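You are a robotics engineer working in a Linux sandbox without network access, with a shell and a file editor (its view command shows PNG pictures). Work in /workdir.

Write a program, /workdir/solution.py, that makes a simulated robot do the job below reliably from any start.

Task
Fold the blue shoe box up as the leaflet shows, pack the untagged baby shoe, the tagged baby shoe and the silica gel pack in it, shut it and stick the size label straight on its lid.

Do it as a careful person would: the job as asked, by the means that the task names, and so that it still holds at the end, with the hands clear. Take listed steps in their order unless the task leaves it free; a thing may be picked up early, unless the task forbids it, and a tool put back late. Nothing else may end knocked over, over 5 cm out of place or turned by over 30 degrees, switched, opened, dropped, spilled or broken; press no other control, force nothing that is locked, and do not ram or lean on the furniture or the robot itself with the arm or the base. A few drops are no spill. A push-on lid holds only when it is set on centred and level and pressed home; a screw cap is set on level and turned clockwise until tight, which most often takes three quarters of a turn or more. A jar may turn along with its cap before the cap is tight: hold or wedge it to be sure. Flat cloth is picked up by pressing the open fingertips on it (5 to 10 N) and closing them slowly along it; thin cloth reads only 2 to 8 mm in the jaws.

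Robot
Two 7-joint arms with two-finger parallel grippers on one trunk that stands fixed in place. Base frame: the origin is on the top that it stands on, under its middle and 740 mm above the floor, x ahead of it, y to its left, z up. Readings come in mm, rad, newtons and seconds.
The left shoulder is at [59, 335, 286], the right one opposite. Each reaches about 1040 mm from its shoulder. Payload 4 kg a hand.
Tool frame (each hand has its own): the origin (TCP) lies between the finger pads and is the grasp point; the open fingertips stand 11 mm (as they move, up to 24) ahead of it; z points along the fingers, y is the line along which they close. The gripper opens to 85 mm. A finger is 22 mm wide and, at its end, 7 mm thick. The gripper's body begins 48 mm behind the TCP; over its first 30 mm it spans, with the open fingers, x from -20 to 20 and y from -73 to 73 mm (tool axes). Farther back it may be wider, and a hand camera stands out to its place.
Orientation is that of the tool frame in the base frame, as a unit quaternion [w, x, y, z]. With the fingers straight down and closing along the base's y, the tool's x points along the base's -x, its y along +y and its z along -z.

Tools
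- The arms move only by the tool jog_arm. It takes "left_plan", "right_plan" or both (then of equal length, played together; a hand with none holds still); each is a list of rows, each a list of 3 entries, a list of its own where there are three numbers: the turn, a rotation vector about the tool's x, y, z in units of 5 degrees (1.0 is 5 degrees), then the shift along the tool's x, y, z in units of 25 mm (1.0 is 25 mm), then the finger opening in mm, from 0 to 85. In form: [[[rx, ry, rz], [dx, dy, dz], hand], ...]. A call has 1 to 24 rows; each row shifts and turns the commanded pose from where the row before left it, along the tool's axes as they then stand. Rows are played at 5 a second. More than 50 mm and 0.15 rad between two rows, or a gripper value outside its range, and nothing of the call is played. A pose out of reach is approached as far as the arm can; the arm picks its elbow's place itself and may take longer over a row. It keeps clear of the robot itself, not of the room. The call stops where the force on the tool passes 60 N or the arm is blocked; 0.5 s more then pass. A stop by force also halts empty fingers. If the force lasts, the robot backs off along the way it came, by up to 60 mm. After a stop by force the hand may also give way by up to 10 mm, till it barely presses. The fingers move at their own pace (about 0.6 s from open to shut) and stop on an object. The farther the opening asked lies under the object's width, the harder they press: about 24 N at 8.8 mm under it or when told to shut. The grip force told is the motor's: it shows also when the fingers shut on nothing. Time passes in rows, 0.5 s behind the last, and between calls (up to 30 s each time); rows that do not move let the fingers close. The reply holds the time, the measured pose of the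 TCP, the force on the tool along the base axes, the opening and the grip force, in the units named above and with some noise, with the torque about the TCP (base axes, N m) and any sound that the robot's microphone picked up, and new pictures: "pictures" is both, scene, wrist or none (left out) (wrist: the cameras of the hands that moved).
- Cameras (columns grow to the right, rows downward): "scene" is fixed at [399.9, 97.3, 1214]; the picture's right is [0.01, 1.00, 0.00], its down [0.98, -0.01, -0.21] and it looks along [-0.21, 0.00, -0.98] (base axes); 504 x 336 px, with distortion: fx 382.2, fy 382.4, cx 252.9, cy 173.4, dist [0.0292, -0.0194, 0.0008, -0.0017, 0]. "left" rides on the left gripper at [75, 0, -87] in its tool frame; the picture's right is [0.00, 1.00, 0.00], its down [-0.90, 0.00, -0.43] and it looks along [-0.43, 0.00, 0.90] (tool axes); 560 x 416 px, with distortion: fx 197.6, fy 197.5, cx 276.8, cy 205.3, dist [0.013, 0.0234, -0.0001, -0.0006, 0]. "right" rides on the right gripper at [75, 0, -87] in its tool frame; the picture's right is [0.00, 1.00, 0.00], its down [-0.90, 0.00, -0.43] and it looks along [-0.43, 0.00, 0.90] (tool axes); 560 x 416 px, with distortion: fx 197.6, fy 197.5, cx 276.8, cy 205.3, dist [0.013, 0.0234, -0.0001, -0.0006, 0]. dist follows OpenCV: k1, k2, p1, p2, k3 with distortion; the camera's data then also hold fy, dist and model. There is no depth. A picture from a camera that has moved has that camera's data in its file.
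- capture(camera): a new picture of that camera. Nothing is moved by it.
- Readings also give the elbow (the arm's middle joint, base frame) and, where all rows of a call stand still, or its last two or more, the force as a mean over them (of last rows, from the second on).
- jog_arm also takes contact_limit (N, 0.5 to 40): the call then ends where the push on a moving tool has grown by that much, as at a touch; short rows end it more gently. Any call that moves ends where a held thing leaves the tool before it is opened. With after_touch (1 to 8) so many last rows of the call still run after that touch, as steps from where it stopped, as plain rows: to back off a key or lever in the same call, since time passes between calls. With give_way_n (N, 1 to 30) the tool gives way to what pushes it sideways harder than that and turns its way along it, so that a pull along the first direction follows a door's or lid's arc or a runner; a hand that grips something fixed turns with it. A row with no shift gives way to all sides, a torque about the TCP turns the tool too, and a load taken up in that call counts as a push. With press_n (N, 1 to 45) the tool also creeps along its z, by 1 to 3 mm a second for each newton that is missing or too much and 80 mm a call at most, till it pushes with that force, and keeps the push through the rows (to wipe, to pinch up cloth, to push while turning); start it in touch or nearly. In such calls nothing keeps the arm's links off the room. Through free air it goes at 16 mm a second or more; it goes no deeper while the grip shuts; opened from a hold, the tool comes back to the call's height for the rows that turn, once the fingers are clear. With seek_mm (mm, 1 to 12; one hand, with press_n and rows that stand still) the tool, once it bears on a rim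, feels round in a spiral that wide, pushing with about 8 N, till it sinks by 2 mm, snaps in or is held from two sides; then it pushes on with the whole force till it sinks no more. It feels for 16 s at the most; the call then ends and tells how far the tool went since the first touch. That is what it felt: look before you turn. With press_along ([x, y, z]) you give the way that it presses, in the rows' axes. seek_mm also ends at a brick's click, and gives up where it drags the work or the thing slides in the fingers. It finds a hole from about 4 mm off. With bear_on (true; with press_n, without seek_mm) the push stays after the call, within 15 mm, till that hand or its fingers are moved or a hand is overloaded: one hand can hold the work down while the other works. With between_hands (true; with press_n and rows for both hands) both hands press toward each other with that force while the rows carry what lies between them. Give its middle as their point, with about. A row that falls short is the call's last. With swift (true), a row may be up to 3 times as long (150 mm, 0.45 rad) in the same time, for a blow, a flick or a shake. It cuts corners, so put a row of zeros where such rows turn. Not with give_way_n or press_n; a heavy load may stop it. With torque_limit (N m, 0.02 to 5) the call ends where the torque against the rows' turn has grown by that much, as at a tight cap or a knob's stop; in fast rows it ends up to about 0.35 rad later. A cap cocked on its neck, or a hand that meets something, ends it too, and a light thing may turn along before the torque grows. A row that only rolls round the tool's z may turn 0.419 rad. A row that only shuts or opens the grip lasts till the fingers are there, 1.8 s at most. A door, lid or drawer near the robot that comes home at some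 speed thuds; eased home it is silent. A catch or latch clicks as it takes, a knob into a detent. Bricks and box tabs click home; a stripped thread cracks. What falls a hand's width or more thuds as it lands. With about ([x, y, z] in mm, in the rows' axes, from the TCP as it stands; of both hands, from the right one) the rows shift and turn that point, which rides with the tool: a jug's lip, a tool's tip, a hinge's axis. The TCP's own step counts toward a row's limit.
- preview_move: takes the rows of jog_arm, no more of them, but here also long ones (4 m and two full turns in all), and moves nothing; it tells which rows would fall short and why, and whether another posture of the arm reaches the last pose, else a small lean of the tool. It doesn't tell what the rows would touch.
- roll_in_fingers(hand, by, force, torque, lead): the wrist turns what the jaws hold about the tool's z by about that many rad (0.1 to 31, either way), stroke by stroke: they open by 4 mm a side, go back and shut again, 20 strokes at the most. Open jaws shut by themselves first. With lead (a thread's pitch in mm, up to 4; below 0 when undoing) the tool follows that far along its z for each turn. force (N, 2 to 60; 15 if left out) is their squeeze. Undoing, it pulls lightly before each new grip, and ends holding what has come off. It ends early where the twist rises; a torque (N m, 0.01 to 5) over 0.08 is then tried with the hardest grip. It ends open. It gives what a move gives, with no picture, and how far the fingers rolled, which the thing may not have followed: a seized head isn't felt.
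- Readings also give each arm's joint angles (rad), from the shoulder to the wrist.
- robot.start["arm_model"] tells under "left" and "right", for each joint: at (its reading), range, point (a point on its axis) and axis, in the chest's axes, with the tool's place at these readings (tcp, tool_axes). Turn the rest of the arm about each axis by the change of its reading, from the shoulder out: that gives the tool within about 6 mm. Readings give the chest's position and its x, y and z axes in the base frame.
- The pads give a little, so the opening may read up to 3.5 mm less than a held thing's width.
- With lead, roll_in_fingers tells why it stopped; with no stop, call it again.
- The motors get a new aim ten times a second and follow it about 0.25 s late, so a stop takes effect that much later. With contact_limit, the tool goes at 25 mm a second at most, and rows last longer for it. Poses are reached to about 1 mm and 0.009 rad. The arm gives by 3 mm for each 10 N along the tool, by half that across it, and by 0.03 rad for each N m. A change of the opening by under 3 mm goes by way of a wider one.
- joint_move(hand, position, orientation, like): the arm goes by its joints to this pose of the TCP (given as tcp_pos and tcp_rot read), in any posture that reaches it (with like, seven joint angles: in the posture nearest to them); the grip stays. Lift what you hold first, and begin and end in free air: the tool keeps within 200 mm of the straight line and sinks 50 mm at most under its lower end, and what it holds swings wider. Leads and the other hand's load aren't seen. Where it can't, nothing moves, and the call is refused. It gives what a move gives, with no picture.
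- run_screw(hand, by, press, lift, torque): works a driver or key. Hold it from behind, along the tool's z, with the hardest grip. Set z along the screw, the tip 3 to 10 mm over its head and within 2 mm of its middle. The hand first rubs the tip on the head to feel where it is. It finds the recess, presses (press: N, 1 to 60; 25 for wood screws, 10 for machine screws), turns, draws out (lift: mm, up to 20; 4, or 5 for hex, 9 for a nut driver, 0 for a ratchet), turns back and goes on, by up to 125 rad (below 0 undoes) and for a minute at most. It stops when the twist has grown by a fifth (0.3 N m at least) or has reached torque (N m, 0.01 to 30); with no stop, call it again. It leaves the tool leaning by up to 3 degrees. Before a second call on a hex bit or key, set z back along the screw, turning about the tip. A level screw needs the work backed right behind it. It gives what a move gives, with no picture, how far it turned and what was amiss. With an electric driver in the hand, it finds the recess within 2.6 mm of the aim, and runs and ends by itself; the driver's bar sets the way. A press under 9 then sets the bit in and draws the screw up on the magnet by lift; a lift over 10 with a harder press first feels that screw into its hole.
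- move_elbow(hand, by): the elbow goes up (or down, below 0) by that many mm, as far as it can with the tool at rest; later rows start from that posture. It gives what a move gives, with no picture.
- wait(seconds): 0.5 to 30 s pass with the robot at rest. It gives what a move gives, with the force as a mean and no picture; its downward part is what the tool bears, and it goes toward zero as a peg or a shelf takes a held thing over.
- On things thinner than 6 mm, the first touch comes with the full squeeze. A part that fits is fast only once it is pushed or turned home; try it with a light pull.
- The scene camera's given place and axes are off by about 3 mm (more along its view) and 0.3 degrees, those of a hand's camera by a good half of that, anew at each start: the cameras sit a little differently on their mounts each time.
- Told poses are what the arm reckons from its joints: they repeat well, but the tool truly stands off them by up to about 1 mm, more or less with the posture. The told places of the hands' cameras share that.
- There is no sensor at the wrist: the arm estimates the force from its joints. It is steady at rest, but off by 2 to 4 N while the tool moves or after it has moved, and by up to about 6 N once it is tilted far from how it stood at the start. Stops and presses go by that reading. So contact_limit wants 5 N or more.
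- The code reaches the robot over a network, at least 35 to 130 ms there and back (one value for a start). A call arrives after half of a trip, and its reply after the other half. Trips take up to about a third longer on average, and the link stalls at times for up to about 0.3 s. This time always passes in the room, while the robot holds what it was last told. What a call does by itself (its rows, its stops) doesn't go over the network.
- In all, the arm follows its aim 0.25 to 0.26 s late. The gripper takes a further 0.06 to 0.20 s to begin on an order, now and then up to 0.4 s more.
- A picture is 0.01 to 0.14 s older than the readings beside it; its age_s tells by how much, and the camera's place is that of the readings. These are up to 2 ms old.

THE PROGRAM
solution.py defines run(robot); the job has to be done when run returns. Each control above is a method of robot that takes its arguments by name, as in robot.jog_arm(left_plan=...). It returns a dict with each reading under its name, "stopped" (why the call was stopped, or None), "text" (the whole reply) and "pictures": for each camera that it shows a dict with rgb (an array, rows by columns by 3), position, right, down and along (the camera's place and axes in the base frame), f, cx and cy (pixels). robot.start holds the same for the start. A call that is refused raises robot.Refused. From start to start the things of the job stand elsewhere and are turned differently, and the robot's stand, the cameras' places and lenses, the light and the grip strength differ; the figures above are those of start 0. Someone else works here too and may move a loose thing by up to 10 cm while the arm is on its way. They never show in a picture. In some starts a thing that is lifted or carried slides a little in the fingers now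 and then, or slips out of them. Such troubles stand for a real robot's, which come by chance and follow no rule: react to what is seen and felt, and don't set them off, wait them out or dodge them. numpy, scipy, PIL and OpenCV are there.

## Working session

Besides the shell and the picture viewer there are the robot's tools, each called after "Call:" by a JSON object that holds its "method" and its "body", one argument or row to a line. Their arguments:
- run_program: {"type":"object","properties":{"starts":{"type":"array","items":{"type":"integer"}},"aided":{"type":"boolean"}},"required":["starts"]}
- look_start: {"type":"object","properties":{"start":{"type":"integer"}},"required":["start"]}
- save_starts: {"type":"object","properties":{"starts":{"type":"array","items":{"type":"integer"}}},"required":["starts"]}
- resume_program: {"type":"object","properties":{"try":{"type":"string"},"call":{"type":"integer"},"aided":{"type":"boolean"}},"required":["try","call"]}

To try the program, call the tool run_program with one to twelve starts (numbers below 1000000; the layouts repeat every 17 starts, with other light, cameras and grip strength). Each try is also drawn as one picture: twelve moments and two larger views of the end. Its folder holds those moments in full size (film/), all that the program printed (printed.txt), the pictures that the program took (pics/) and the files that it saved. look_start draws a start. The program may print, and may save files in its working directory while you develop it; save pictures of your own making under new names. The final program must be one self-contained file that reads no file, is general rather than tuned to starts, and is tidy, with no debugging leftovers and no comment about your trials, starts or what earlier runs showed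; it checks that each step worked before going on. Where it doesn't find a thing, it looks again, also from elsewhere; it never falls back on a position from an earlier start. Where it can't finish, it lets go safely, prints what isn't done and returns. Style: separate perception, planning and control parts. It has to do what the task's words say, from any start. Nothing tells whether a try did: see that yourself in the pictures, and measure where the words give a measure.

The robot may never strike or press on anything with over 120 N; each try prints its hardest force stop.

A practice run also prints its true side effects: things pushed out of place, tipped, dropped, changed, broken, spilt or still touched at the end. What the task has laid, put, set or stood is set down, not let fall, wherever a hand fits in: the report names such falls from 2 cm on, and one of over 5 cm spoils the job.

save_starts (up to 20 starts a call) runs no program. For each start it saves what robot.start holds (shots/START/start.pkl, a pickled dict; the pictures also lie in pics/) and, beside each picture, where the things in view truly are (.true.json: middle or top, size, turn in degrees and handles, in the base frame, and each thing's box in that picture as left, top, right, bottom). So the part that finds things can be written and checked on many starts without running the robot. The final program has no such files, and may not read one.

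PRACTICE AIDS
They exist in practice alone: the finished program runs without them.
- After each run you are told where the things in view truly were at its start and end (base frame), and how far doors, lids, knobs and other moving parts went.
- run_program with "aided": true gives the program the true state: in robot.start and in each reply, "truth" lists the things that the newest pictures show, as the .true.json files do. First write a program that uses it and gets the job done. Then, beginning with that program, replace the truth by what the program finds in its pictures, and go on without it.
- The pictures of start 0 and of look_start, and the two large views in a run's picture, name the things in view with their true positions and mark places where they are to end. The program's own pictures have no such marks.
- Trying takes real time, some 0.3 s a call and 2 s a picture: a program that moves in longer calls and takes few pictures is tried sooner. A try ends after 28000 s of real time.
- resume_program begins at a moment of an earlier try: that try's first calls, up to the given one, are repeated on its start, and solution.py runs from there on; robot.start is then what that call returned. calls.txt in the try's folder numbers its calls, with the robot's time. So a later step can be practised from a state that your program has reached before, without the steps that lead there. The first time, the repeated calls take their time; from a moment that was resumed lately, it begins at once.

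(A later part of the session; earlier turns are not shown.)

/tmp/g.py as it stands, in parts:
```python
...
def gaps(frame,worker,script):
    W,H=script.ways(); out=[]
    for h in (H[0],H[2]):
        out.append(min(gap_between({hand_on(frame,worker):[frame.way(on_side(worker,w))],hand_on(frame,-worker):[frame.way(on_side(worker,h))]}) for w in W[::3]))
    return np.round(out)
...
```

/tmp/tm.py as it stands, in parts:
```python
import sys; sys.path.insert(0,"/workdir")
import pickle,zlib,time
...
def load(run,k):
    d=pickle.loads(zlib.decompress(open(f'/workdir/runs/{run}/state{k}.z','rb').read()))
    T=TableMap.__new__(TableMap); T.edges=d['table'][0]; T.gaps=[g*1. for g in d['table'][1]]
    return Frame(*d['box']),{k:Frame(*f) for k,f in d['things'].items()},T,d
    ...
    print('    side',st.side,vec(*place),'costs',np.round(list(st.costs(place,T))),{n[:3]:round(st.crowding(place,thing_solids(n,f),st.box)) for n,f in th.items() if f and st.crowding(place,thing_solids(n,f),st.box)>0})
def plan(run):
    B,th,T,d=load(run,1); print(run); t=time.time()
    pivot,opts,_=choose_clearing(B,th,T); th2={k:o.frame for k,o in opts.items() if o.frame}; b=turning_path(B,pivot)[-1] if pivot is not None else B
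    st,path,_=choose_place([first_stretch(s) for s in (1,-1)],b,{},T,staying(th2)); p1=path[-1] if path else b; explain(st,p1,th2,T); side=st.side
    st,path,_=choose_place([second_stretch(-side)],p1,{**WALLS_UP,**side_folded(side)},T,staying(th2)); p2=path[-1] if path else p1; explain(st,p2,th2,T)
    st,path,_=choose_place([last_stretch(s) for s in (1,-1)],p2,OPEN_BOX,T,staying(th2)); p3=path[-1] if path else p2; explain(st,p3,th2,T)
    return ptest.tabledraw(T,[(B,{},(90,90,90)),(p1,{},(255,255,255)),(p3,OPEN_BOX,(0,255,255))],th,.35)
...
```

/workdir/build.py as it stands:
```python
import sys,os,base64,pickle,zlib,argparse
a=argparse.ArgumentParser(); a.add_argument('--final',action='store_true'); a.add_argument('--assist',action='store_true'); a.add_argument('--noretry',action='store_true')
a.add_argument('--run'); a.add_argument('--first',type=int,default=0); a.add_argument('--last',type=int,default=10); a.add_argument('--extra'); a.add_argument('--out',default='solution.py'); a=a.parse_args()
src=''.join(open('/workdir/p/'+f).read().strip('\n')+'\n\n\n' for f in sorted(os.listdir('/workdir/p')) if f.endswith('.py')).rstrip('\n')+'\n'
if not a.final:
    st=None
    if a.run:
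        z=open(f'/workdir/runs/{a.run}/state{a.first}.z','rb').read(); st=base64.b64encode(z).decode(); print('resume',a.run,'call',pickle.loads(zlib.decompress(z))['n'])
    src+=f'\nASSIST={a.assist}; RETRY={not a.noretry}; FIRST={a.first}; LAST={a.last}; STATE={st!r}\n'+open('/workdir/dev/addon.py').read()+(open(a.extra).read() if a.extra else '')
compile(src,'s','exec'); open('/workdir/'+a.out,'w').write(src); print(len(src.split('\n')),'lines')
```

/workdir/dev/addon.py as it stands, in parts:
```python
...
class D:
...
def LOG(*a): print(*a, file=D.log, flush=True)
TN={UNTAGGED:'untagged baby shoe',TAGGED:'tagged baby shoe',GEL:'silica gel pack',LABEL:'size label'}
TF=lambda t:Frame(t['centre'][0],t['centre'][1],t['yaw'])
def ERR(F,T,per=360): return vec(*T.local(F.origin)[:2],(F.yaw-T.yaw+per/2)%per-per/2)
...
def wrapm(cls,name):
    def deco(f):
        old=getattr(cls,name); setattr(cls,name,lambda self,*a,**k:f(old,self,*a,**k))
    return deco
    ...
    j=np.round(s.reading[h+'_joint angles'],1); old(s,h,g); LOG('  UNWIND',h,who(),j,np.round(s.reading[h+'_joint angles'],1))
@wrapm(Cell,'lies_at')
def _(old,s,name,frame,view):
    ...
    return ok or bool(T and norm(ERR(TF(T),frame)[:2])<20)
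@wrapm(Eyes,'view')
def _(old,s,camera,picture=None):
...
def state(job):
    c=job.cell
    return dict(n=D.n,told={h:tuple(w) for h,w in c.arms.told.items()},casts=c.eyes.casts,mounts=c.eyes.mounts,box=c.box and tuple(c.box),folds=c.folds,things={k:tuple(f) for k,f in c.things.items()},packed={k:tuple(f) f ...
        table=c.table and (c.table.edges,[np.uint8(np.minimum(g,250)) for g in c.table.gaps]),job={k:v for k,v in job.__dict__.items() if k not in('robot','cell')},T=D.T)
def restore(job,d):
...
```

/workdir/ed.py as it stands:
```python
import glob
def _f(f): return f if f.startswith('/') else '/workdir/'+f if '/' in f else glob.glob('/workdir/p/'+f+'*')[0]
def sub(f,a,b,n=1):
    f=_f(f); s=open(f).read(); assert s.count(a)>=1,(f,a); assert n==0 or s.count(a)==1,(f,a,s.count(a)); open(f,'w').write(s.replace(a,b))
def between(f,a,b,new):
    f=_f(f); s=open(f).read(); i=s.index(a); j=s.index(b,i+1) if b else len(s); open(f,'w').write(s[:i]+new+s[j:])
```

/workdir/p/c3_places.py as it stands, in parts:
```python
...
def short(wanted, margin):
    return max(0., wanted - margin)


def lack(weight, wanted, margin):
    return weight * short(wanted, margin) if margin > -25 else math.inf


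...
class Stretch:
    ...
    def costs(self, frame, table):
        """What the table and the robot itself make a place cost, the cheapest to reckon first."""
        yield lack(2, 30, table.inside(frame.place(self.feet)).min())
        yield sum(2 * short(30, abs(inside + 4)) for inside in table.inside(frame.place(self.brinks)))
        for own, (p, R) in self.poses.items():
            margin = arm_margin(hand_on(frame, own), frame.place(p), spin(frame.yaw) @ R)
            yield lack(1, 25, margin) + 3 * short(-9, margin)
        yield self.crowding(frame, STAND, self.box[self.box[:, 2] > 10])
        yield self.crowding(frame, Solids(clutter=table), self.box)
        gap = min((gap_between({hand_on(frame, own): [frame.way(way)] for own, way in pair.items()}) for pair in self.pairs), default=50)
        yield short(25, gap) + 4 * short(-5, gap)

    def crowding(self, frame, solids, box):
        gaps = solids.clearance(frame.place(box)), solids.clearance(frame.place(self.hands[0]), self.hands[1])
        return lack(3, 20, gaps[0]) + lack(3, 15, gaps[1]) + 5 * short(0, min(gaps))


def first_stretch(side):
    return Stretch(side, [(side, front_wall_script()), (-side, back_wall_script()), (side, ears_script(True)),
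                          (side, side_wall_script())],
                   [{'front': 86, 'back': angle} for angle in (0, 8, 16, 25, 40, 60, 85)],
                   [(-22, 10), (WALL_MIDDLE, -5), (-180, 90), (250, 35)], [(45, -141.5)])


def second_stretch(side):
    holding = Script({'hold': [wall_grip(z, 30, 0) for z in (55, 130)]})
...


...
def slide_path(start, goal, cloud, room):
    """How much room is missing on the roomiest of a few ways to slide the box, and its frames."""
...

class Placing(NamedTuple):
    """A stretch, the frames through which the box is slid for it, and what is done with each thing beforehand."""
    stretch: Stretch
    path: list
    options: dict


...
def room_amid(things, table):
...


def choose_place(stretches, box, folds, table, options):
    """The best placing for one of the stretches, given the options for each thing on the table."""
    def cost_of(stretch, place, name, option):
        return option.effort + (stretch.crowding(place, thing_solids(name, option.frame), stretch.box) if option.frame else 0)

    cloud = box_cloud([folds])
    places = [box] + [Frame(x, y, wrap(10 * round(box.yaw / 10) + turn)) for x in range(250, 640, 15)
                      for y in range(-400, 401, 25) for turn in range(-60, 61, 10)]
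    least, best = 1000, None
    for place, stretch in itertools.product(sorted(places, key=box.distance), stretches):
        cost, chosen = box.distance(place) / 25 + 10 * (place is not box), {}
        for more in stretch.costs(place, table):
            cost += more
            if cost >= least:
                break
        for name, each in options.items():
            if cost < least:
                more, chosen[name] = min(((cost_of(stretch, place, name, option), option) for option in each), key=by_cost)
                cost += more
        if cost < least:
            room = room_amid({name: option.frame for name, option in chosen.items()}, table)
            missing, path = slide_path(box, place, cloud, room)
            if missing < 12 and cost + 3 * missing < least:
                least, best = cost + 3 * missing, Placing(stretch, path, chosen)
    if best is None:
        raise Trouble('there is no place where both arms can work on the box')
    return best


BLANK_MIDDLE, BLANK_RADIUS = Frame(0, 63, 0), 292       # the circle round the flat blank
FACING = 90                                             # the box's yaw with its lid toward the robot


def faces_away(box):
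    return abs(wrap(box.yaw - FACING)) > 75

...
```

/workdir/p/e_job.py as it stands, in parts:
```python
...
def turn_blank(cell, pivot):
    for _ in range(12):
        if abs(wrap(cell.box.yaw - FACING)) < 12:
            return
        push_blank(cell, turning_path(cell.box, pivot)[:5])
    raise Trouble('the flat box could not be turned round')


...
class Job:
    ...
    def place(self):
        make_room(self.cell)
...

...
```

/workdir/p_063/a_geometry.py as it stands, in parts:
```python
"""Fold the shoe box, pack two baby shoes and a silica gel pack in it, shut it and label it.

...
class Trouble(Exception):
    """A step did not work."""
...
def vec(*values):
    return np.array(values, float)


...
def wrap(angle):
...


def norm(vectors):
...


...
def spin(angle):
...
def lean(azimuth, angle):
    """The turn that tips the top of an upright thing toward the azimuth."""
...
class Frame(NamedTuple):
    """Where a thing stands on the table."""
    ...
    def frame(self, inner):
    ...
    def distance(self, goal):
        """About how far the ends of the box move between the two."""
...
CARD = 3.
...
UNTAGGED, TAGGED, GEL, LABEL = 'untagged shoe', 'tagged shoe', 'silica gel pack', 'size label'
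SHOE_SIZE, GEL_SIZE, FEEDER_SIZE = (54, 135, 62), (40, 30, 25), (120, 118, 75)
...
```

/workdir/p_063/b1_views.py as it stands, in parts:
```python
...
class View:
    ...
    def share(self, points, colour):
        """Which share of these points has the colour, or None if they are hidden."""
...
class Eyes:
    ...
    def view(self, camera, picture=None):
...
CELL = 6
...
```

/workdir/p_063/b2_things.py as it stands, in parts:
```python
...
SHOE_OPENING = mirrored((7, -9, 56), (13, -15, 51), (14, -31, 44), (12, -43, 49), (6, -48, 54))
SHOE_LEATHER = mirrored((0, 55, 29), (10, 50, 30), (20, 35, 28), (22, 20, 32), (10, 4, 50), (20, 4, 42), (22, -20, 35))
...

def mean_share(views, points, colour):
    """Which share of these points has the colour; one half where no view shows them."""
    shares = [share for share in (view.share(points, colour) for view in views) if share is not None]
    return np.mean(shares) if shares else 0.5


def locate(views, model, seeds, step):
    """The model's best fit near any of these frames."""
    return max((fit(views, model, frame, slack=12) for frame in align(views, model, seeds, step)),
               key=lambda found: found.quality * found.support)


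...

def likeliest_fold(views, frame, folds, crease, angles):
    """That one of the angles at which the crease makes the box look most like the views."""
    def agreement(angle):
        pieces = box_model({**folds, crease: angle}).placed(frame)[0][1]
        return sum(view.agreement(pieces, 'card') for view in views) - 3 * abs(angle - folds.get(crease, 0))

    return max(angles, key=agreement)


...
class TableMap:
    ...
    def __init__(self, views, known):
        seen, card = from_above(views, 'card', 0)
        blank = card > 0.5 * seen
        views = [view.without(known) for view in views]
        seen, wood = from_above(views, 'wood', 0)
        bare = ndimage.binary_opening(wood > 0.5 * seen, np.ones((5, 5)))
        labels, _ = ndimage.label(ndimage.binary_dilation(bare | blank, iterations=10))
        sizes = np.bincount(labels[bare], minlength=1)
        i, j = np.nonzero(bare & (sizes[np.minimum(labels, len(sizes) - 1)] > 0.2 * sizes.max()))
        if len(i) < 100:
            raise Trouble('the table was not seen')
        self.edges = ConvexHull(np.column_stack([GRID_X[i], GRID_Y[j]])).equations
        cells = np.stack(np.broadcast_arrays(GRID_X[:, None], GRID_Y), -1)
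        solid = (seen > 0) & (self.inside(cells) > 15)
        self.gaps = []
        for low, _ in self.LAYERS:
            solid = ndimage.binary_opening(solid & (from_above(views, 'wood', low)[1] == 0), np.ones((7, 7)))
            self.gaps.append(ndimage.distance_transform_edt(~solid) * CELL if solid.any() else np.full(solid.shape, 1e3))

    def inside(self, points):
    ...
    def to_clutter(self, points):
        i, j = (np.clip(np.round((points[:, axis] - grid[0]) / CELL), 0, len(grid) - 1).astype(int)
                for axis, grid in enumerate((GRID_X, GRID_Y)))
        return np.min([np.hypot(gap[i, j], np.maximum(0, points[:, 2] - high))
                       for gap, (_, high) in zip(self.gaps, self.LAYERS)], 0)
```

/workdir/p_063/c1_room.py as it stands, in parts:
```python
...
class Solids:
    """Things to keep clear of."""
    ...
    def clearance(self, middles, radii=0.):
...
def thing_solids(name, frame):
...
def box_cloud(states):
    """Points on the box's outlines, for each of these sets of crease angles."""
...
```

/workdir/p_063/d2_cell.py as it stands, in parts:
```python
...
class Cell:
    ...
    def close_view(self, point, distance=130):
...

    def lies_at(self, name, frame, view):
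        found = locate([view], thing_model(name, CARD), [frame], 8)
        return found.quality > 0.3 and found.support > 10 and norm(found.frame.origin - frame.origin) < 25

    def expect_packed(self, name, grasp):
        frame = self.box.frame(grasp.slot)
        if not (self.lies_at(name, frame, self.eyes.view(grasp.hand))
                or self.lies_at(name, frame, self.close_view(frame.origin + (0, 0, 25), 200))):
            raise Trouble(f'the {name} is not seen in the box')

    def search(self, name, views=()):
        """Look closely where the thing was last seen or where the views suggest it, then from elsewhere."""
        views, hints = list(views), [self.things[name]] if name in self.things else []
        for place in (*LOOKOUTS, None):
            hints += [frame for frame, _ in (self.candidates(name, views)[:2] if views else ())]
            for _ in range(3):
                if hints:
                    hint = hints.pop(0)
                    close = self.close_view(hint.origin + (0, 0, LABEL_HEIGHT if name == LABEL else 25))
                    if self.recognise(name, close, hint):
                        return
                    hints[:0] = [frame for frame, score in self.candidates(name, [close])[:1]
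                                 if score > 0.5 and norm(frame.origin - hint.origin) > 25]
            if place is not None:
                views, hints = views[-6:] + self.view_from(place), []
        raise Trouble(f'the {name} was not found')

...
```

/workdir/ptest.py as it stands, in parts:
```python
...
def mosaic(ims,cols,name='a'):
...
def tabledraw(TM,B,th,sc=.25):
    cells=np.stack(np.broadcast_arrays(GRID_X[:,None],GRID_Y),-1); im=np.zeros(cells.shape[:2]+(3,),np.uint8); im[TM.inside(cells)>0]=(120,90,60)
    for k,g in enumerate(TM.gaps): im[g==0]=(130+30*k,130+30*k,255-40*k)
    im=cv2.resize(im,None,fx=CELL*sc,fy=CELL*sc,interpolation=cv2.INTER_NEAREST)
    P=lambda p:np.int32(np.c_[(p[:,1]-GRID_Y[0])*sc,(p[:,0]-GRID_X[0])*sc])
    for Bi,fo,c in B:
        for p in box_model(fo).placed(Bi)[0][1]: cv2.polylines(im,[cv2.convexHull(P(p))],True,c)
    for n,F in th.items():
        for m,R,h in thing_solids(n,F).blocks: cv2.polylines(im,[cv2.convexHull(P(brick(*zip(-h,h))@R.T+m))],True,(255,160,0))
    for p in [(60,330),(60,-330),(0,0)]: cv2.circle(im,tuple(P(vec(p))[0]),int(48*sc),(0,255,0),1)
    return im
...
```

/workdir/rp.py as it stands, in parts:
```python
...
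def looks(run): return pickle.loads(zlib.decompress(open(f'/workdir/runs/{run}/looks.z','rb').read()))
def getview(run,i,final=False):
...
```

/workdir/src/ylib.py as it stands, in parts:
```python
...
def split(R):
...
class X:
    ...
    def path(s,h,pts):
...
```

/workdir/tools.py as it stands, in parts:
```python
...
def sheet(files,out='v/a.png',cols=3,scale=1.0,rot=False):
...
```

```bash
cd /workdir; cat > /tmp/e.py <<'EOF'
import sys; sys.path.insert(0,'/workdir')
from ed import *
sub('c3','''        yield self.crowding(frame, Solids(clutter=table), self.box)
''','''        yield self.crowding(frame, Solids(clutter=table), self.box, trust=0.4)
''')
between('c3','    def crowding','def first_stretch','''    def crowding(self, frame, solids, box, trust=1.):
        """Solids that may be thought larger than they are up where the hands pass are trusted less."""
        to_box = solids.clearance(frame.place(box))
        to_hands = 15 - trust * short(15, solids.clearance(frame.place(self.hands[0]), self.hands[1]))
        return lack(3, 20, to_box) + lack(3, 15, to_hands) + 5 * max(short(8, to_box), short(0, to_hands))


''')
EOF
python /tmp/e.py; python build.py; python /tmp/tm.py 063_start31 062_start31 063_start51 063_start28 063_start27 062_start22 | cut -c1-170; for s in 27 58; do grep -B4 -A3 UNWIND runs/063_start$s/log.txt | cut -c1-150; done; grep -n "def share" -A14 p/b1*; grep -n "def getview" -A16 rp.py
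```

```text
2807 lines
063_start31
  PLAN choose_clearing (array([340., 190.,   0.]), {}) 14s
    side 1 [400. 175.  90.] costs [ 0.  0.  0. 31. 18. 98.  0.] {'siz': 2}
    side -1 [400. 175.  90.] costs [0. 0. 0. 0. 0. 0. 0.] {}
    side 1 [280. 100.  80.] costs [ 0.  0. 45. 22.  0.  0.  0.] {}
062_start31
  PLAN choose_clearing (array([340., 190.,   0.]), {}) 13s
    side 1 [400. 175.  90.] costs [ 0.  0.  0. 31. 18. 98.  0.] {'siz': 2}
    side -1 [400. 175.  90.] costs [0. 0. 0. 0. 0. 0. 0.] {}
    side 1 [280. 100.  80.] costs [ 0.  0. 45. 22.  0.  0.  0.] {}
063_start51
  PLAN choose_clearing (None, {}) 3s
    side 1 [385. 200. 100.] costs [17.  0.  0. 27. 22.  0.  0.] {}
    side -1 [340. 175. 100.] costs [0. 0. 0. 0. 0. 0. 0.] {}
    side 1 [295. 125.  80.] costs [ 0.  0. 39. 16.  0.  0.  0.] {}
063_start28
  PLAN choose_clearing (None, {}) 2s
    side -1 [ 370. -175.   90.] costs [ 6.  0. 23.  0. 18.  0.  0.] {}
    side 1 [ 370. -175.   90.] costs [6. 0. 0. 0. 0. 0. 0.] {}
    side -1 [ 295. -125.  100.] costs [ 0.  0. 16. 39.  0.  0.  0.] {}
063_start27
  PLAN choose_clearing (None, {'size label': Option(effort=75.0, frame=Frame(x=np.float64(157.81442865897563), y=np.float64(84.37095640063926), yaw=np.float64(101.9833779
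    side -1 [ 400. -125.  100.] costs [ 6.  0. 15.  0. 25.  0.  0.] {}
    side 1 [ 400. -125.  100.] costs [6. 0. 0. 0. 0. 0. 0.] {}
    side -1 [ 295. -125.  100.] costs [ 0.  0. 16. 39.  0.  0.  0.] {}
062_start22
  PLAN choose_clearing (None, {'tagged shoe': Option(effort=55, frame=None, action=None)}) 5s
    side 1 [415. 150.  90.] costs [ 0.  0.  0. 26.  0.  0.  0.] {}
    side -1 [415. 150.  90.] costs [0. 0. 0. 0. 0. 0. 0.] {}
    side 1 [295. 125.  80.] costs [ 0.  0. 39. 16.  0.  0.  0.] {}
  LOOK#79 shut_lid moved[ 1.8  0.8 -1.1] err[ 1.6 -0.5  0.3] q0.99 n705 0.7s front=89/89 back=87/87 lid?=72/72 flap?=96/99 rfe=89/- rbe=90/- rw=89/- r
 248 t537 shut_lid 22 r e[-0.9  1.8 -0.9] F[ 0.  0. -2.] w84.9 r-68
 249 t539 shut_lid 4 l e[ 0.5 -0.4  0.2] F[ 1. -1.  2.] w0.0 r27
 252 t547 begin_afresh> 32 l [400. 600. 330.] r26 j-0.7/-1.1 el137
  UNWIND left begin_afresh [-1.3  0.5 -1.1  1.4  0.5  1.5 -0.4] [-0.6  0.3  0.1  1.4 -0.   1.4  0. ]
 255 t556 view_box> 16 l [298.  43. 241.] r14 j-0.4/-0.5 el46 r [ 350. -272.  241.] r-70 j-1.1/-1.2 el73
  LOOK#81 shut_lid moved[-0.9 -0.7 -0.1] err[ 0.7 -1.2  0.2] q0.99 n468 0.5s front=90/- back=86/- lid=92/94 flap=87/- rfe=90/90 rbe=90/- rw=89/89 ro=8
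 259 t559 shut_lid> 8 r [ 340. -113.  171.] r-67 j-0.8/-1.2 el174
  LOOK#72 shut_lid moved[1.3 1.1 0.4] err[0.7 0.8 0.3] q0.95 n701 0.6s front=90/89 back=87/86 lid?=71/72 flap?=96/99 rfe=90/90 rbe=89/- rw=89/89 ro=91
 240 t498 shut_lid 22 l e[-0.9 -0.9 -0.7] F[ 1. -2.  0.] w85.1 r68
 241 t500 shut_lid 4 r e[ 0.3  0.6 -1.4] F[1. 1. 1.] w0.0 r20
 244 t508 begin_afresh> 32 r [ 400. -600.  330.] r-1 j-0.0/0.0 el3
  UNWIND right begin_afresh [-0.7  0.3  0.   1.4 -0.   1.4 -0. ] [-0.6  0.3  0.1  1.4 -0.   1.4  0. ]
 247 t514 view_box> 17 l [349. 275. 241.] r71 j-1.1/-1.2 el75 r [290. -39. 241.] r27 j-0.5/-0.6 el61
  LOOK#74 shut_lid moved[-0.6 -0.5 -0. ] err[0.1 0.3 0.3] q0.98 n410 0.5s front=90/- back=86/- lid=91/94 flap=86/- rfe=90/- rbe=90/90 rw=89/89 ro=89/9
 251 t517 shut_lid> 8 l [335. 115. 171.] r65 j-0.8/-1.2 el176
122:    def share(self, points, colour):
123-        """Which share of these points has the colour, or None if they are hidden."""
124-        pixels = self.project(points)
125-        seen = self.sees(pixels)
126-        return (self.sample(self.colour[colour], pixels[seen]) > 0).mean() if seen.mean() > 0.6 else None
127-
128-    def outline(self, pieces, colour, reach):
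129-        """Probe the outline of the pieces for the colour's edge, up to `reach` pixels to either side.
130-
131-        Each probe lies between two corners. Returns their numbers, the share of the way between them,
132-        the outline's normal, the pixel of the edge, and whether an edge was found.
133-        """
134-        probes, first = [np.zeros((0, 5))], 0
135-        for piece in pieces:
136-            local = self.local(piece)
6:def getview(run,i,final=False):
7-    L=looks(run); d=L[i]; files=sorted(glob.glob(f'/workdir/runs/{run}/pics/*.png'),key=lambda f:int(os.path.basename(f).split('_')[0])); n0=sum('/000_' in f for f in files)
8-    f=f"/workdir/runs/{run}/pics/000_{d['camera']}.png" if d['index']==0 else files[n0+d['index']-1]
9-    assert f.endswith(d['camera']+'.png'),(f,d['camera'])
10-    c=tools.load(f); e=[x for x in L if x['camera']==d['camera']][-1] if final else d
11-    v=View(d['camera'],c,e['cast'],dict(e['mounts']),[p*1. for p in d['cover']]); v.d=d
12-    v.rgb=cv2.undistort(c['rgb'],np.array([[c['f'],0,c['cx']],[0,c['fy'],c['cy']],[0,0,1]]),c['dist']); return v
13-def cls(v,c):
14-    w=copy.copy(v); w.rgb=np.uint8(np.clip(v.colour[c]*100+128+40*np.sign(v.colour[c]),0,255))[...,None].repeat(3,2); return w
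15-def err(F,T,per=360): return vec(*T.local(F.origin)[:2],(F.yaw-T.yaw+per/2)%per-per/2).round(1)
16-def label(im,t): cv2.putText(im,str(t),(5,18),0,.6,(255,255,0),2); return im
17-def show(run,ids,cols=3,z=1,cover=False): mosaic([label(draw(getview(run,i),z=z,cover=cover),i) for i in ids],cols)
```

```bash
cd /workdir; cat > /tmp/l14.py <<'EOF'
import sys; sys.path.insert(0,"/workdir"); sys.path.insert(0,'/tmp')
from tm import *
L=Frame(638,436,13); sheet=Solids([(L.place((-29.5,0,132)),spin(13)@lean(0,26.8),vec(2,210,149))])
for st,name in ((first_stretch(1),'first'),(second_stretch(-1),'second')):
  for x in (355,370,385,400,415):
    f=Frame(x,175,90); print(name,x,'hands %.0f box %.0f'%(sheet.clearance(f.place(st.hands[0]),st.hands[1]),sheet.clearance(f.place(st.box))))
EOF
python /tmp/l14.py
cat > /tmp/pk.py <<'EOF'
import sys,re,glob; sys.path.insert(0,"/workdir")
from rp import *
TNN={UNTAGGED:'untagged baby shoe',TAGGED:'tagged baby shoe',GEL:'silica gel pack'}
GP=vec(*itertools.product((-10,0,10),(-7,0,7),(24,)))
ims=[]
for d in sorted(glob.glob('/workdir/runs/063_*')):
    run=d.split('/')[-1]; lines=re.findall(r'PACKED#(\d+) (.*?) (True|False)',open(d+'/log.txt').read())
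    if not lines: continue
    last=looks(run)[int(lines[-1][0])+3]; slots={k:Frame(*f) for k,f in last['packed'].items()}; out=[]
    for i,name,_ in lines:
        v=getview(run,int(i)); B=Frame(*v.d['box'])
        def sh(n):
            f=B.frame(slots[n]); s=v.share(f.place(GP if n==GEL else SHOE_LEATHER)+(0,0,3),'pale' if n==GEL else 'orange'); s2=v.share(f.place(GP if n==GEL else SHOE_LEATHER)+(0,0,3),'card')
            return '-' if s is None else '%.2f/%.2f'%(s,s2)
        out.append(name[:3]+' '+sh(name)+' ('+' '.join(sh(n) for n in list(slots)[list(slots).index(name)+1:])+')')
        if run[-2:] in('18','37'): ims.append(v.rgb)
    print(run,*out,sep='  ')
mosaic(ims,3)
EOF
python /tmp/pk.py
```

```text
first 355 hands 27 box 117
first 370 hands 14 box 103
first 385 hands 1 box 88
first 400 hands -12 box 73
first 415 hands -25 box 59
second 355 hands 162 box 147
second 370 hands 149 box 132
second 385 hands 136 box 118
second 400 hands 123 box 103
second 415 hands 110 box 88
063_start18  unt 0.14/0.07 (0.00/1.00 0.00/0.67)  tag 0.00/0.08 (0.00/1.00)  sil 0.67/0.56 ()
063_start27  unt - (- 0.00/1.00)  tag 0.30/0.10 (0.00/1.00)  sil 1.00/0.44 ()
063_start28  unt 0.64/0.07 (0.00/1.00 0.00/1.00)  tag 0.00/0.14 (0.00/1.00)  sil 0.89/0.44 ()
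063_start30  unt 0.18/0.09 (0.00/1.00 0.00/1.00)  tag 0.42/0.00 (0.00/1.00)  sil 0.78/0.22 ()
063_start36  unt 0.79/0.07 (0.00/0.93 0.00/1.00)  tag 0.25/0.00 (0.00/1.00)  sil 1.00/0.44 ()
063_start37  unt 0.00/0.00 (0.00/1.00 0.00/1.00)  tag 0.29/0.00 (0.00/1.00)  sil 0.89/0.56 ()
063_start38  unt - (- 0.00/0.88)  tag 0.00/0.08 (0.00/0.67)  sil 1.00/0.22 ()
063_start51  unt 0.08/0.08 (0.00/1.00 0.00/0.50)  tag 0.00/0.00 (0.00/1.00)  sil 0.89/0.22 ()
063_start58  unt 0.57/0.07 (0.00/1.00 0.00/0.89)  tag 0.00/0.20 (0.00/0.67)  sil 0.89/0.44 ()
063_start60  unt 0.08/0.08 (0.00/1.00 0.00/0.83)  tag - (0.00/1.00)  sil 0.89/0.67 ()
063_start84  unt 0.17/0.08 (0.00/1.00 0.00/0.33)  tag 0.00/0.00 (0.00/0.50)  sil 0.89/0.22 ()
```

View /workdir/v/a.png

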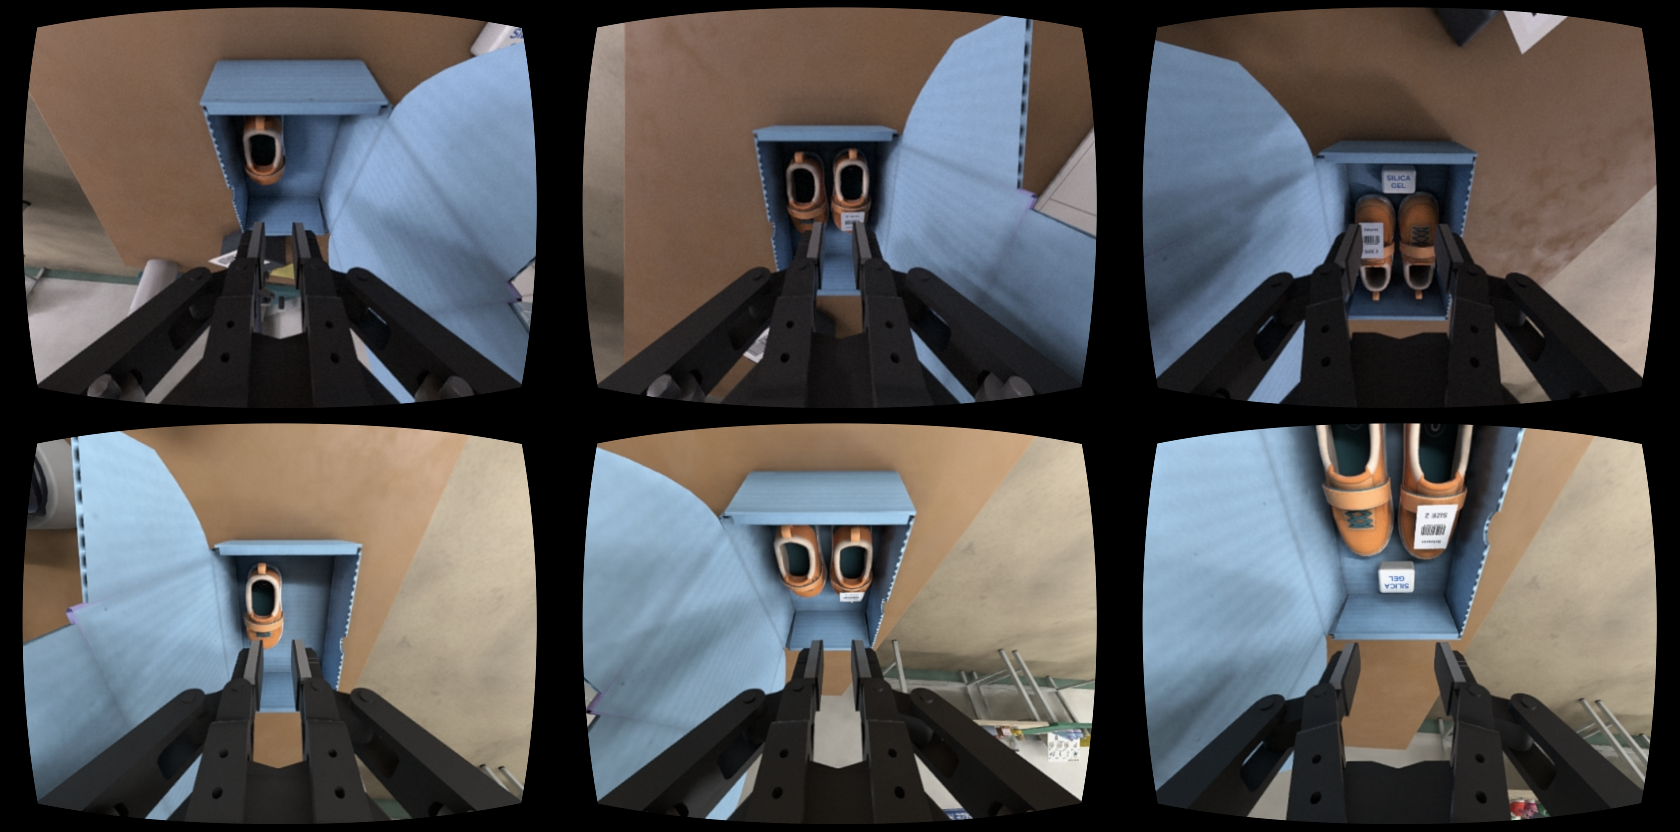

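```bash
cd /workdir; cat > /tmp/e.py <<'EOF'
import sys; sys.path.insert(0,'/workdir')
from ed import *
between('d2','    def lies_at','    def search','''    def expect_packed(self, name, grasp):
        frame = self.box.frame(grasp.slot)
        if not (lies_in_box(name, frame, self.eyes.view(grasp.hand))
                or lies_in_box(name, frame, self.close_view(frame.origin + (0, 0, 25), 200))):
            raise Trouble(f'the {name} is not seen in the box')

''')
sub('b2','def likeliest_fold','''def lies_in_box(name, frame, view):
    """Whether the thing hides the box's floor at this place."""
    if name == GEL:
        top = vec(*itertools.product((-10, 0, 10), (-7, 0, 7), (CARD + GEL_SIZE[2],)))
        return mean_share([view], frame.place(top), 'pale', unseen=0) > 0.3
    return mean_share([view], frame.place(np.vstack([SHOE_LEATHER, SHOE_OPENING])), 'card', unseen=1) < 0.35


def likeliest_fold''')
between('b2','def mean_share','def locate','''def mean_share(views, points, colour, unseen=0.5):
    """Which share of these points has the colour, or `unseen` where no view shows them."""
    shares = [share for share in (view.share(points, colour) for view in views) if share is not None]
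    return np.mean(shares) if shares else unseen


''')
between('/workdir/dev/addon.py',"@wrapm(Cell,'lies_at')","@wrapm(Eyes,'view')","""_lies=lies_in_box
def lies_in_box(name,frame,view):
    ok=_lies(name,frame,view); T=D.T.get(TN[name]); LOG('  PACKED#%d'%(len(D.looks)-1),name,ok,T and ERR(TF(T),frame,180 if name==GEL else 360)); return ok
""")
sub('c3','trust=0.4','trust=0.65')
EOF
python /tmp/e.py; python build.py; python /tmp/tm.py 063_start31 062_start31 | cut -c1-170; sed -i "s/return '-' if s is None.*/return str(int(lies_in_box(n,f,v)))/" /tmp/pk.py; python /tmp/pk.py
```

```text
2810 lines
063_start31
  PLAN choose_clearing (array([340., 190.,   0.]), {'size label': Option(effort=66.66666666666667, frame=Frame(x=np.float64(185.5000688372296), y=np.float64(-119.20537804
    side 1 [400. 150.  90.] costs [  0.   0.   0.  28.   0. 154.   0.] {}
    side -1 [400. 150.  90.] costs [0. 0. 0. 0. 0. 0. 0.] {}
    side 1 [280. 100.  80.] costs [ 0.  0. 45. 22.  0.  0.  0.] {}
062_start31
  PLAN choose_clearing (array([340., 190.,   0.]), {'size label': Option(effort=66.66666666666667, frame=Frame(x=np.float64(185.41259584932976), y=np.float64(-119.1193195
    side 1 [400. 150.  90.] costs [  0.   0.   0.  28.   0. 154.   0.] {}
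    side -1 [400. 150.  90.] costs [0. 0. 0. 0. 0. 0. 0.] {}
    side 1 [280. 100.  80.] costs [ 0.  0. 45. 22.  0.  0.  0.] {}
063_start18  unt 1 (0 0)  tag 1 (0)  sil 1 ()
063_start27  unt 1 (0 0)  tag 1 (0)  sil 1 ()
063_start28  unt 1 (0 0)  tag 1 (0)  sil 1 ()
063_start30  unt 1 (0 0)  tag 1 (0)  sil 1 ()
063_start36  unt 1 (0 0)  tag 1 (0)  sil 1 ()
063_start37  unt 1 (0 0)  tag 1 (0)  sil 1 ()
063_start38  unt 0 (0 0)  tag 1 (0)  sil 1 ()
063_start51  unt 1 (0 0)  tag 1 (0)  sil 1 ()
063_start58  unt 1 (0 0)  tag 1 (0)  sil 1 ()
063_start60  unt 1 (0 0)  tag 1 (0)  sil 1 ()
063_start84  unt 1 (0 0)  tag 1 (0)  sil 1 ()
```

```bash
cd /workdir; cat > /tmp/e.py <<'EOF'
import sys; sys.path.insert(0,'/workdir')
from ed import *
sub('b2','''            self.gaps.append(ndimage.distance_transform_edt(~solid) * CELL if solid.any() else np.full(solid.shape, 1e3))
''','''            gap = ndimage.distance_transform_edt(~solid) - ndimage.distance_transform_edt(solid)
            self.gaps.append(gap * CELL if solid.any() else np.full(solid.shape, 1e3))
''')
between('b2','        return np.min([np.hypot(gap',None,'''        beyond = np.array([(gap[i, j], points[:, 2] - high) for gap, (_, high) in zip(self.gaps, self.LAYERS)])
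        return (np.linalg.norm(np.maximum(beyond, 0), axis=1) + np.minimum(beyond.max(1), 0)).min(0)
''')
sub('/workdir/dev/addon.py','np.uint8(np.minimum(g,250))','np.int16(np.minimum(g,250))')
sub('/tmp/tm.py',"T.gaps=[g*1. for g in d['table'][1]]","T.gaps=[g*1.-(ndimage.distance_transform_edt(g==0)*CELL if g.dtype==np.uint8 else 0) for g in d['table'][1]]")
sub('/workdir/ptest.py','im[g==0]','im[g<=0]')
EOF
python /tmp/e.py; python build.py; python /tmp/tm.py 063_start31 062_start31 | cut -c1-170
```

```text
2811 lines
063_start31
  PLAN choose_clearing (array([340., 190.,   0.]), {'size label': Option(effort=66.66666666666667, frame=Frame(x=np.float64(185.5000688372296), y=np.float64(-119.20537804
    side 1 [355. 175.  90.] costs [  0.   0.   0.  18.  93. 112.   0.] {}
    side -1 [355. 175.  90.] costs [0. 0. 0. 0. 0. 0. 0.] {}
    side 1 [280. 100.  80.] costs [ 0.  0. 45. 22.  0.  0.  0.] {}
062_start31
  PLAN choose_clearing (array([340., 190.,   0.]), {'size label': Option(effort=66.66666666666667, frame=Frame(x=np.float64(185.41259584932976), y=np.float64(-119.1193195
    side 1 [385. 175. 100.] costs [  0.   0.   1.  55.   1. 212.   0.] {}
    side -1 [385. 175. 100.] costs [0. 0. 0. 0. 0. 6. 0.] {}
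    side 1 [280. 100.  80.] costs [ 0.  0. 45. 22.  0.  0.  0.] {}
```

```bash
cd /workdir; cat > /tmp/e.py <<'EOF'
import sys; sys.path.insert(0,'/workdir')
from ed import *
between('c3','def choose_place','BLANK_MIDDLE, BLANK','''def choose_place(stretches, box, folds, table, options):
    """The best placing for one of the stretches, given the options for each thing on the table."""
    def cost_of(stretch, place, name, option):
        return option.effort + (stretch.crowding(place, thing_solids(name, option.frame), stretch.box) if option.frame else 0)

    def improved(least, best, places, stretches):
        for place, stretch in itertools.product(sorted(places, key=box.distance), stretches):
            cost, chosen = box.distance(place) / 25 + 10 * (place is not box), {}
            for more in stretch.costs(place, table):
                cost += more
                if cost >= least:
                    break
            for name, each in options.items():
                if cost < least:
                    more, chosen[name] = min(((cost_of(stretch, place, name, option), option) for option in each), key=by_cost)
                    cost += more
            if cost < least:
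                room = room_amid({name: option.frame for name, option in chosen.items()}, table)
                missing, path = slide_path(box, place, cloud, room)
                if missing < 12 and cost + 3 * missing < least:
                    least, best = cost + 3 * missing, Placing(stretch, path, chosen)
        return least, best

    cloud = box_cloud([folds])
    grid = itertools.product(range(250, 640, 15), range(-400, 401, 25), range(-60, 61, 10))
    least, best = improved(1000, None, [box] + [Frame(x, y, wrap(10 * round(box.yaw / 10) + turn)) for x, y, turn in grid], stretches)
    if best is None:
        raise Trouble('there is no place where both arms can work on the box')
    if least > TIGHT and best.path:
        grid = itertools.product(range(-25, 26, 5), range(-24, 25, 6), range(-9, 10, 3))
        least, best = improved(least, best, [Frame(*vec(*best.path[-1]) + shift) for shift in grid], [best.stretch])
    return best


''')
sub('c3','class Placing(NamedTuple):','''TIGHT = 150                                 # from this cost on, the best place is sought more finely


class Placing(NamedTuple):''')
EOF
python /tmp/e.py; python build.py; cat >> /tmp/tm.py <<'EOF'
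EOF
sed -i "s/^def plan(run):/L=Frame(638,436,13); sheet=Solids([(L.place((-29.5,0,132)),spin(13)@lean(0,26.8),vec(2,210,149))])\ndef plan(run):/; s/explain(st,p1,th2,T); side=st.side/explain(st,p1,th2,T); side=st.side; print('   real: sheet %.0f stand %.0f'%(sheet.clearance(p1.place(st.hands[0]),st.hands[1]),STAND.clearance(p1.place(st.box[st.box[:,2]>10]))))/" /tmp/tm.py; python /tmp/tm.py 063_start31 062_start31 059_start14 2>&1| cut -c1-170
```

```text
2819 lines
063_start31
  PLAN choose_clearing (array([340., 190.,   0.]), {}) 16s
    side 1 [370. 175.  97.] costs [  0.   0.   0.  33.  37. 138.   0.] {'siz': 45}
   real: sheet 29 stand 8
    side -1 [370. 175.  97.] costs [0. 0. 0. 0. 0. 0. 0.] {}
    side 1 [280. 100.  80.] costs [ 0.  0. 45. 22.  0.  0.  0.] {}
062_start31
  PLAN choose_clearing (array([340., 190.,   0.]), {}) 14s
    side 1 [370. 175.  97.] costs [  0.   0.   0.  33.  37. 138.   0.] {'siz': 45}
   real: sheet 29 stand 8
    side -1 [370. 175.  97.] costs [0. 0. 0. 0. 0. 0. 0.] {}
    side 1 [280. 100.  80.] costs [ 0.  0. 45. 22.  0.  0.  0.] {}
059_start14
  PLAN choose_clearing (array([340., 190.,   0.]), {}) 16s
    side 1 [370. 175.  97.] costs [  0.   0.   0.  33.  37. 129.   0.] {'siz': 47}
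   real: sheet 29 stand 8
    side -1 [370. 175.  97.] costs [0. 0. 0. 0. 0. 6. 0.] {}
    side 1 [250. 125.  70.] costs [ 0.  0. 23. 44.  0.  0.  0.] {}
```

```bash
cd /workdir; cat > /tmp/e.py <<'EOF'
import sys; sys.path.insert(0,'/workdir')
from ed import *
sub('e','''    for _ in range(12):
        if cell.box.distance(goal) < 10:
''','''    for count in range(12):
        if cell.box.distance(goal) < max(7, 2 * count):
''')
EOF
python /tmp/e.py; python build.py; (python mtest.py 1 14 5 | grep -v click | cut -c1-200 | tail -22); grep -A3 steepen /tmp/log.txt | head -5
```

```text
2819 lines
end
1 robot 525s calls 215 cpu 36s
  TIGHT shut_lid  left reach 135 at 13/23 [ 238. -194.  176.] [577.  62.  87.] roll 173 at 4
end
14 robot 590s calls 240 cpu 61s
  TIGHT lift_edge  right reach 101 at 6/7 [300.  15.  73.] [ 356.   12. -172.] roll 172 at 6
  TIGHT shut_lid  left reach -12 at 3/8 [228. 272. 171.] [243.  39.  38.] roll 41 at 0
  TIGHT shut_lid  left reach -3 at 4/8 [371. 180. 130.] [616. 111.   6.] roll 6 at 4
end
5 robot 520s calls 214 cpu 33s
  TIGHT shut_lid  right reach 135 at 13/23 [238. 194. 176.] [577.  62. -87.] roll 173 at 4
 80 t174 steepen_back_wall 3 r e[-2.98  3.02 -3.  ] F[ 0.  0. -4.] w0.0 r141
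   ! 81 ['click']
   ! 82 ['click']
 82 t183 latch_side_wall 38 l e[-2.98  3.02 -3.  ] F[0. 0. 0.] w43.0 r-0
```

```bash
cd /workdir; sed -n '/fold_back_wall>/,/== 3/p' runs/063_start31/log.txt | cut -c1-150; grep -h "TIGHT" runs/063*/log.txt runs/062*/log.txt| grep -v "shut_lid" | cut -c1-150 | head -20;  grep -H "out of reach" runs/063*/log.txt | grep -v start18 | cut -c1-220 | head -20
```

```text
 167 t391 fold_back_wall> 24 r [259.  28. 143.] r132 j0.1/0.2 el15
 169 t394 fold_back_wall> 12 l [332. 231. 133.] r61 j-0.8/-1.2 el235
  LOOK#76 fold_back_wall moved[1.6 0.7 0.1] err[ 0.6 -0.2 -0.2] q0.92 n565 0.6s front=87/87 rfe=4/-13 lfe=-10/- lbe?=1/0 
 172 t396 fold_back_wall 6 l e[ 1.4 -0.9  9.4] F[ 1.  5. 30.] w0.0 r69
 173 t399 lift_edge 10 r e[-5.5 -2.5  0.6] F[-7. -1.  3.] w56.5 r136
 174 t401 lift_edge 6 r e[-6.4 -1.9  0. ] F[-8. -0.  3.] w56.5 r134
 175 t403 lift_edge 7 r e[-0.4 -1.5  1.4] F[ 2. -1.  0.] w54.8 r153
 176 t410 fold_back_wall 21 r e[-0.3 -2.2  1.8] F[-1.  2.  2.] w2.7 r22
 177 t415 fold_back_wall 19 r e[ 0.2 -4.   7.6] F[-0. -2.  8.] w6.3 r106
 178 t416 fold_back_wall 3 r e[-1.  -5.6 10.9] F[-3. -2. 18.] w4.4 r106
 179 t418 fold_back_wall 6 l e[ 1.4 -1.3  0.8] F[-0. -0. -1.] w0.0 r61
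== 3 fold the first side wall call 179 t418
  TIGHT come_to travel right reach -14 at 12/16 [ 649. -608.  300.] [726. 106.  71.] roll 71 at 13
  TIGHT pick_up  right reach -6 at 4/5 [  48. -516.   59.] [249.  23. 164.] roll 164 at 4
  TIGHT pick_up  right reach -6 at 0/6 [  48. -516.   59.] [249.  23. 164.] roll 164 at 0
  TIGHT fold_back_wall  left reach 98 at 1/21 [321.  -1.  34.] [353.   6. 151.] roll 174 at 5
  TIGHT fold_back_wall  left reach 24 at 1/21 [260.  22.  34.] [279.  -9. 107.] roll 179 at 5
  TIGHT lift_edge  right reach 129 at 6/7 [314.  28.  73.] [ 384.   17. -173.] roll 173 at 6
  TIGHT fold_back_wall  right reach 124 at 19/21 [311.  81.  53.] [379.   3.  14.] roll 173 at 4
  TIGHT fold_back_wall  right reach 97 at 1/21 [320.  -0.  34.] [ 352.    6. -150.] roll 174 at 5
  TIGHT lift_edge  right reach 111 at 6/7 [312.  24.  73.] [ 366.   12. -178.] roll 178 at 6
  TIGHT fold_back_wall  right reach 110 at 0/21 [312.  28.  54.] [ 365.    9. -170.] roll 179 at 4
  TIGHT lift_edge  right reach 73 at 6/7 [323. -58.  73.] [ 328.   11. -156.] roll 177 at 5
  TIGHT fold_back_wall  right reach 69 at 17/21 [326.  -5.  53.] [324.  -2.   2.] roll 172 at 6
  TIGHT pick_up  right reach -7 at 4/5 [  48. -517.   59.] [248.  22. 164.] roll 164 at 4
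  TIGHT pick_up  right reach -7 at 0/6 [  48. -517.   59.] [248.  22. 164.] roll 164 at 0
  TIGHT fold_back_wall  left reach 24 at 1/21 [260.  24.  34.] [279.  -9. 108.] roll 177 at 5
  TIGHT fold_back_wall  left reach 96 at 1/21 [316.   1.  34.] [351.   6. 149.] roll 176 at 5
runs/063_start51/log.txt:   ! 187 ['left hand out of reach, approached as far as the arm can: row 17 (row 17: the arm would meet the other arm; short by 10.0 mm and 0.035 rad)']
runs/063_start51/log.txt:   ! 188 ['left hand out of reach, approached as far as the arm can: row 1 (row 1: the arm would meet the other arm; short by 11.0 mm and 0.035 rad)']
runs/063_start51/log.txt:   ! 190 ['left hand out of reach, approached as far as the arm can: row 1 (row 1: the arm would meet the other arm; short by 10.0 mm and 0.052 rad)']
runs/063_start51/log.txt:   ! 191 ['left hand out of reach, approached as far as the arm can: row 1 (row 1: the arm would meet the other arm; short by 10.0 mm and 0.052 rad)']
runs/063_start84/log.txt:   ! 106 ["right hand out of reach, approached as far as the arm can: row 1 (row 1: the arm can't take that pose from this posture; short by 0.0 mm and 0.052 rad)", 'heard: click, click', 'stoppe
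```

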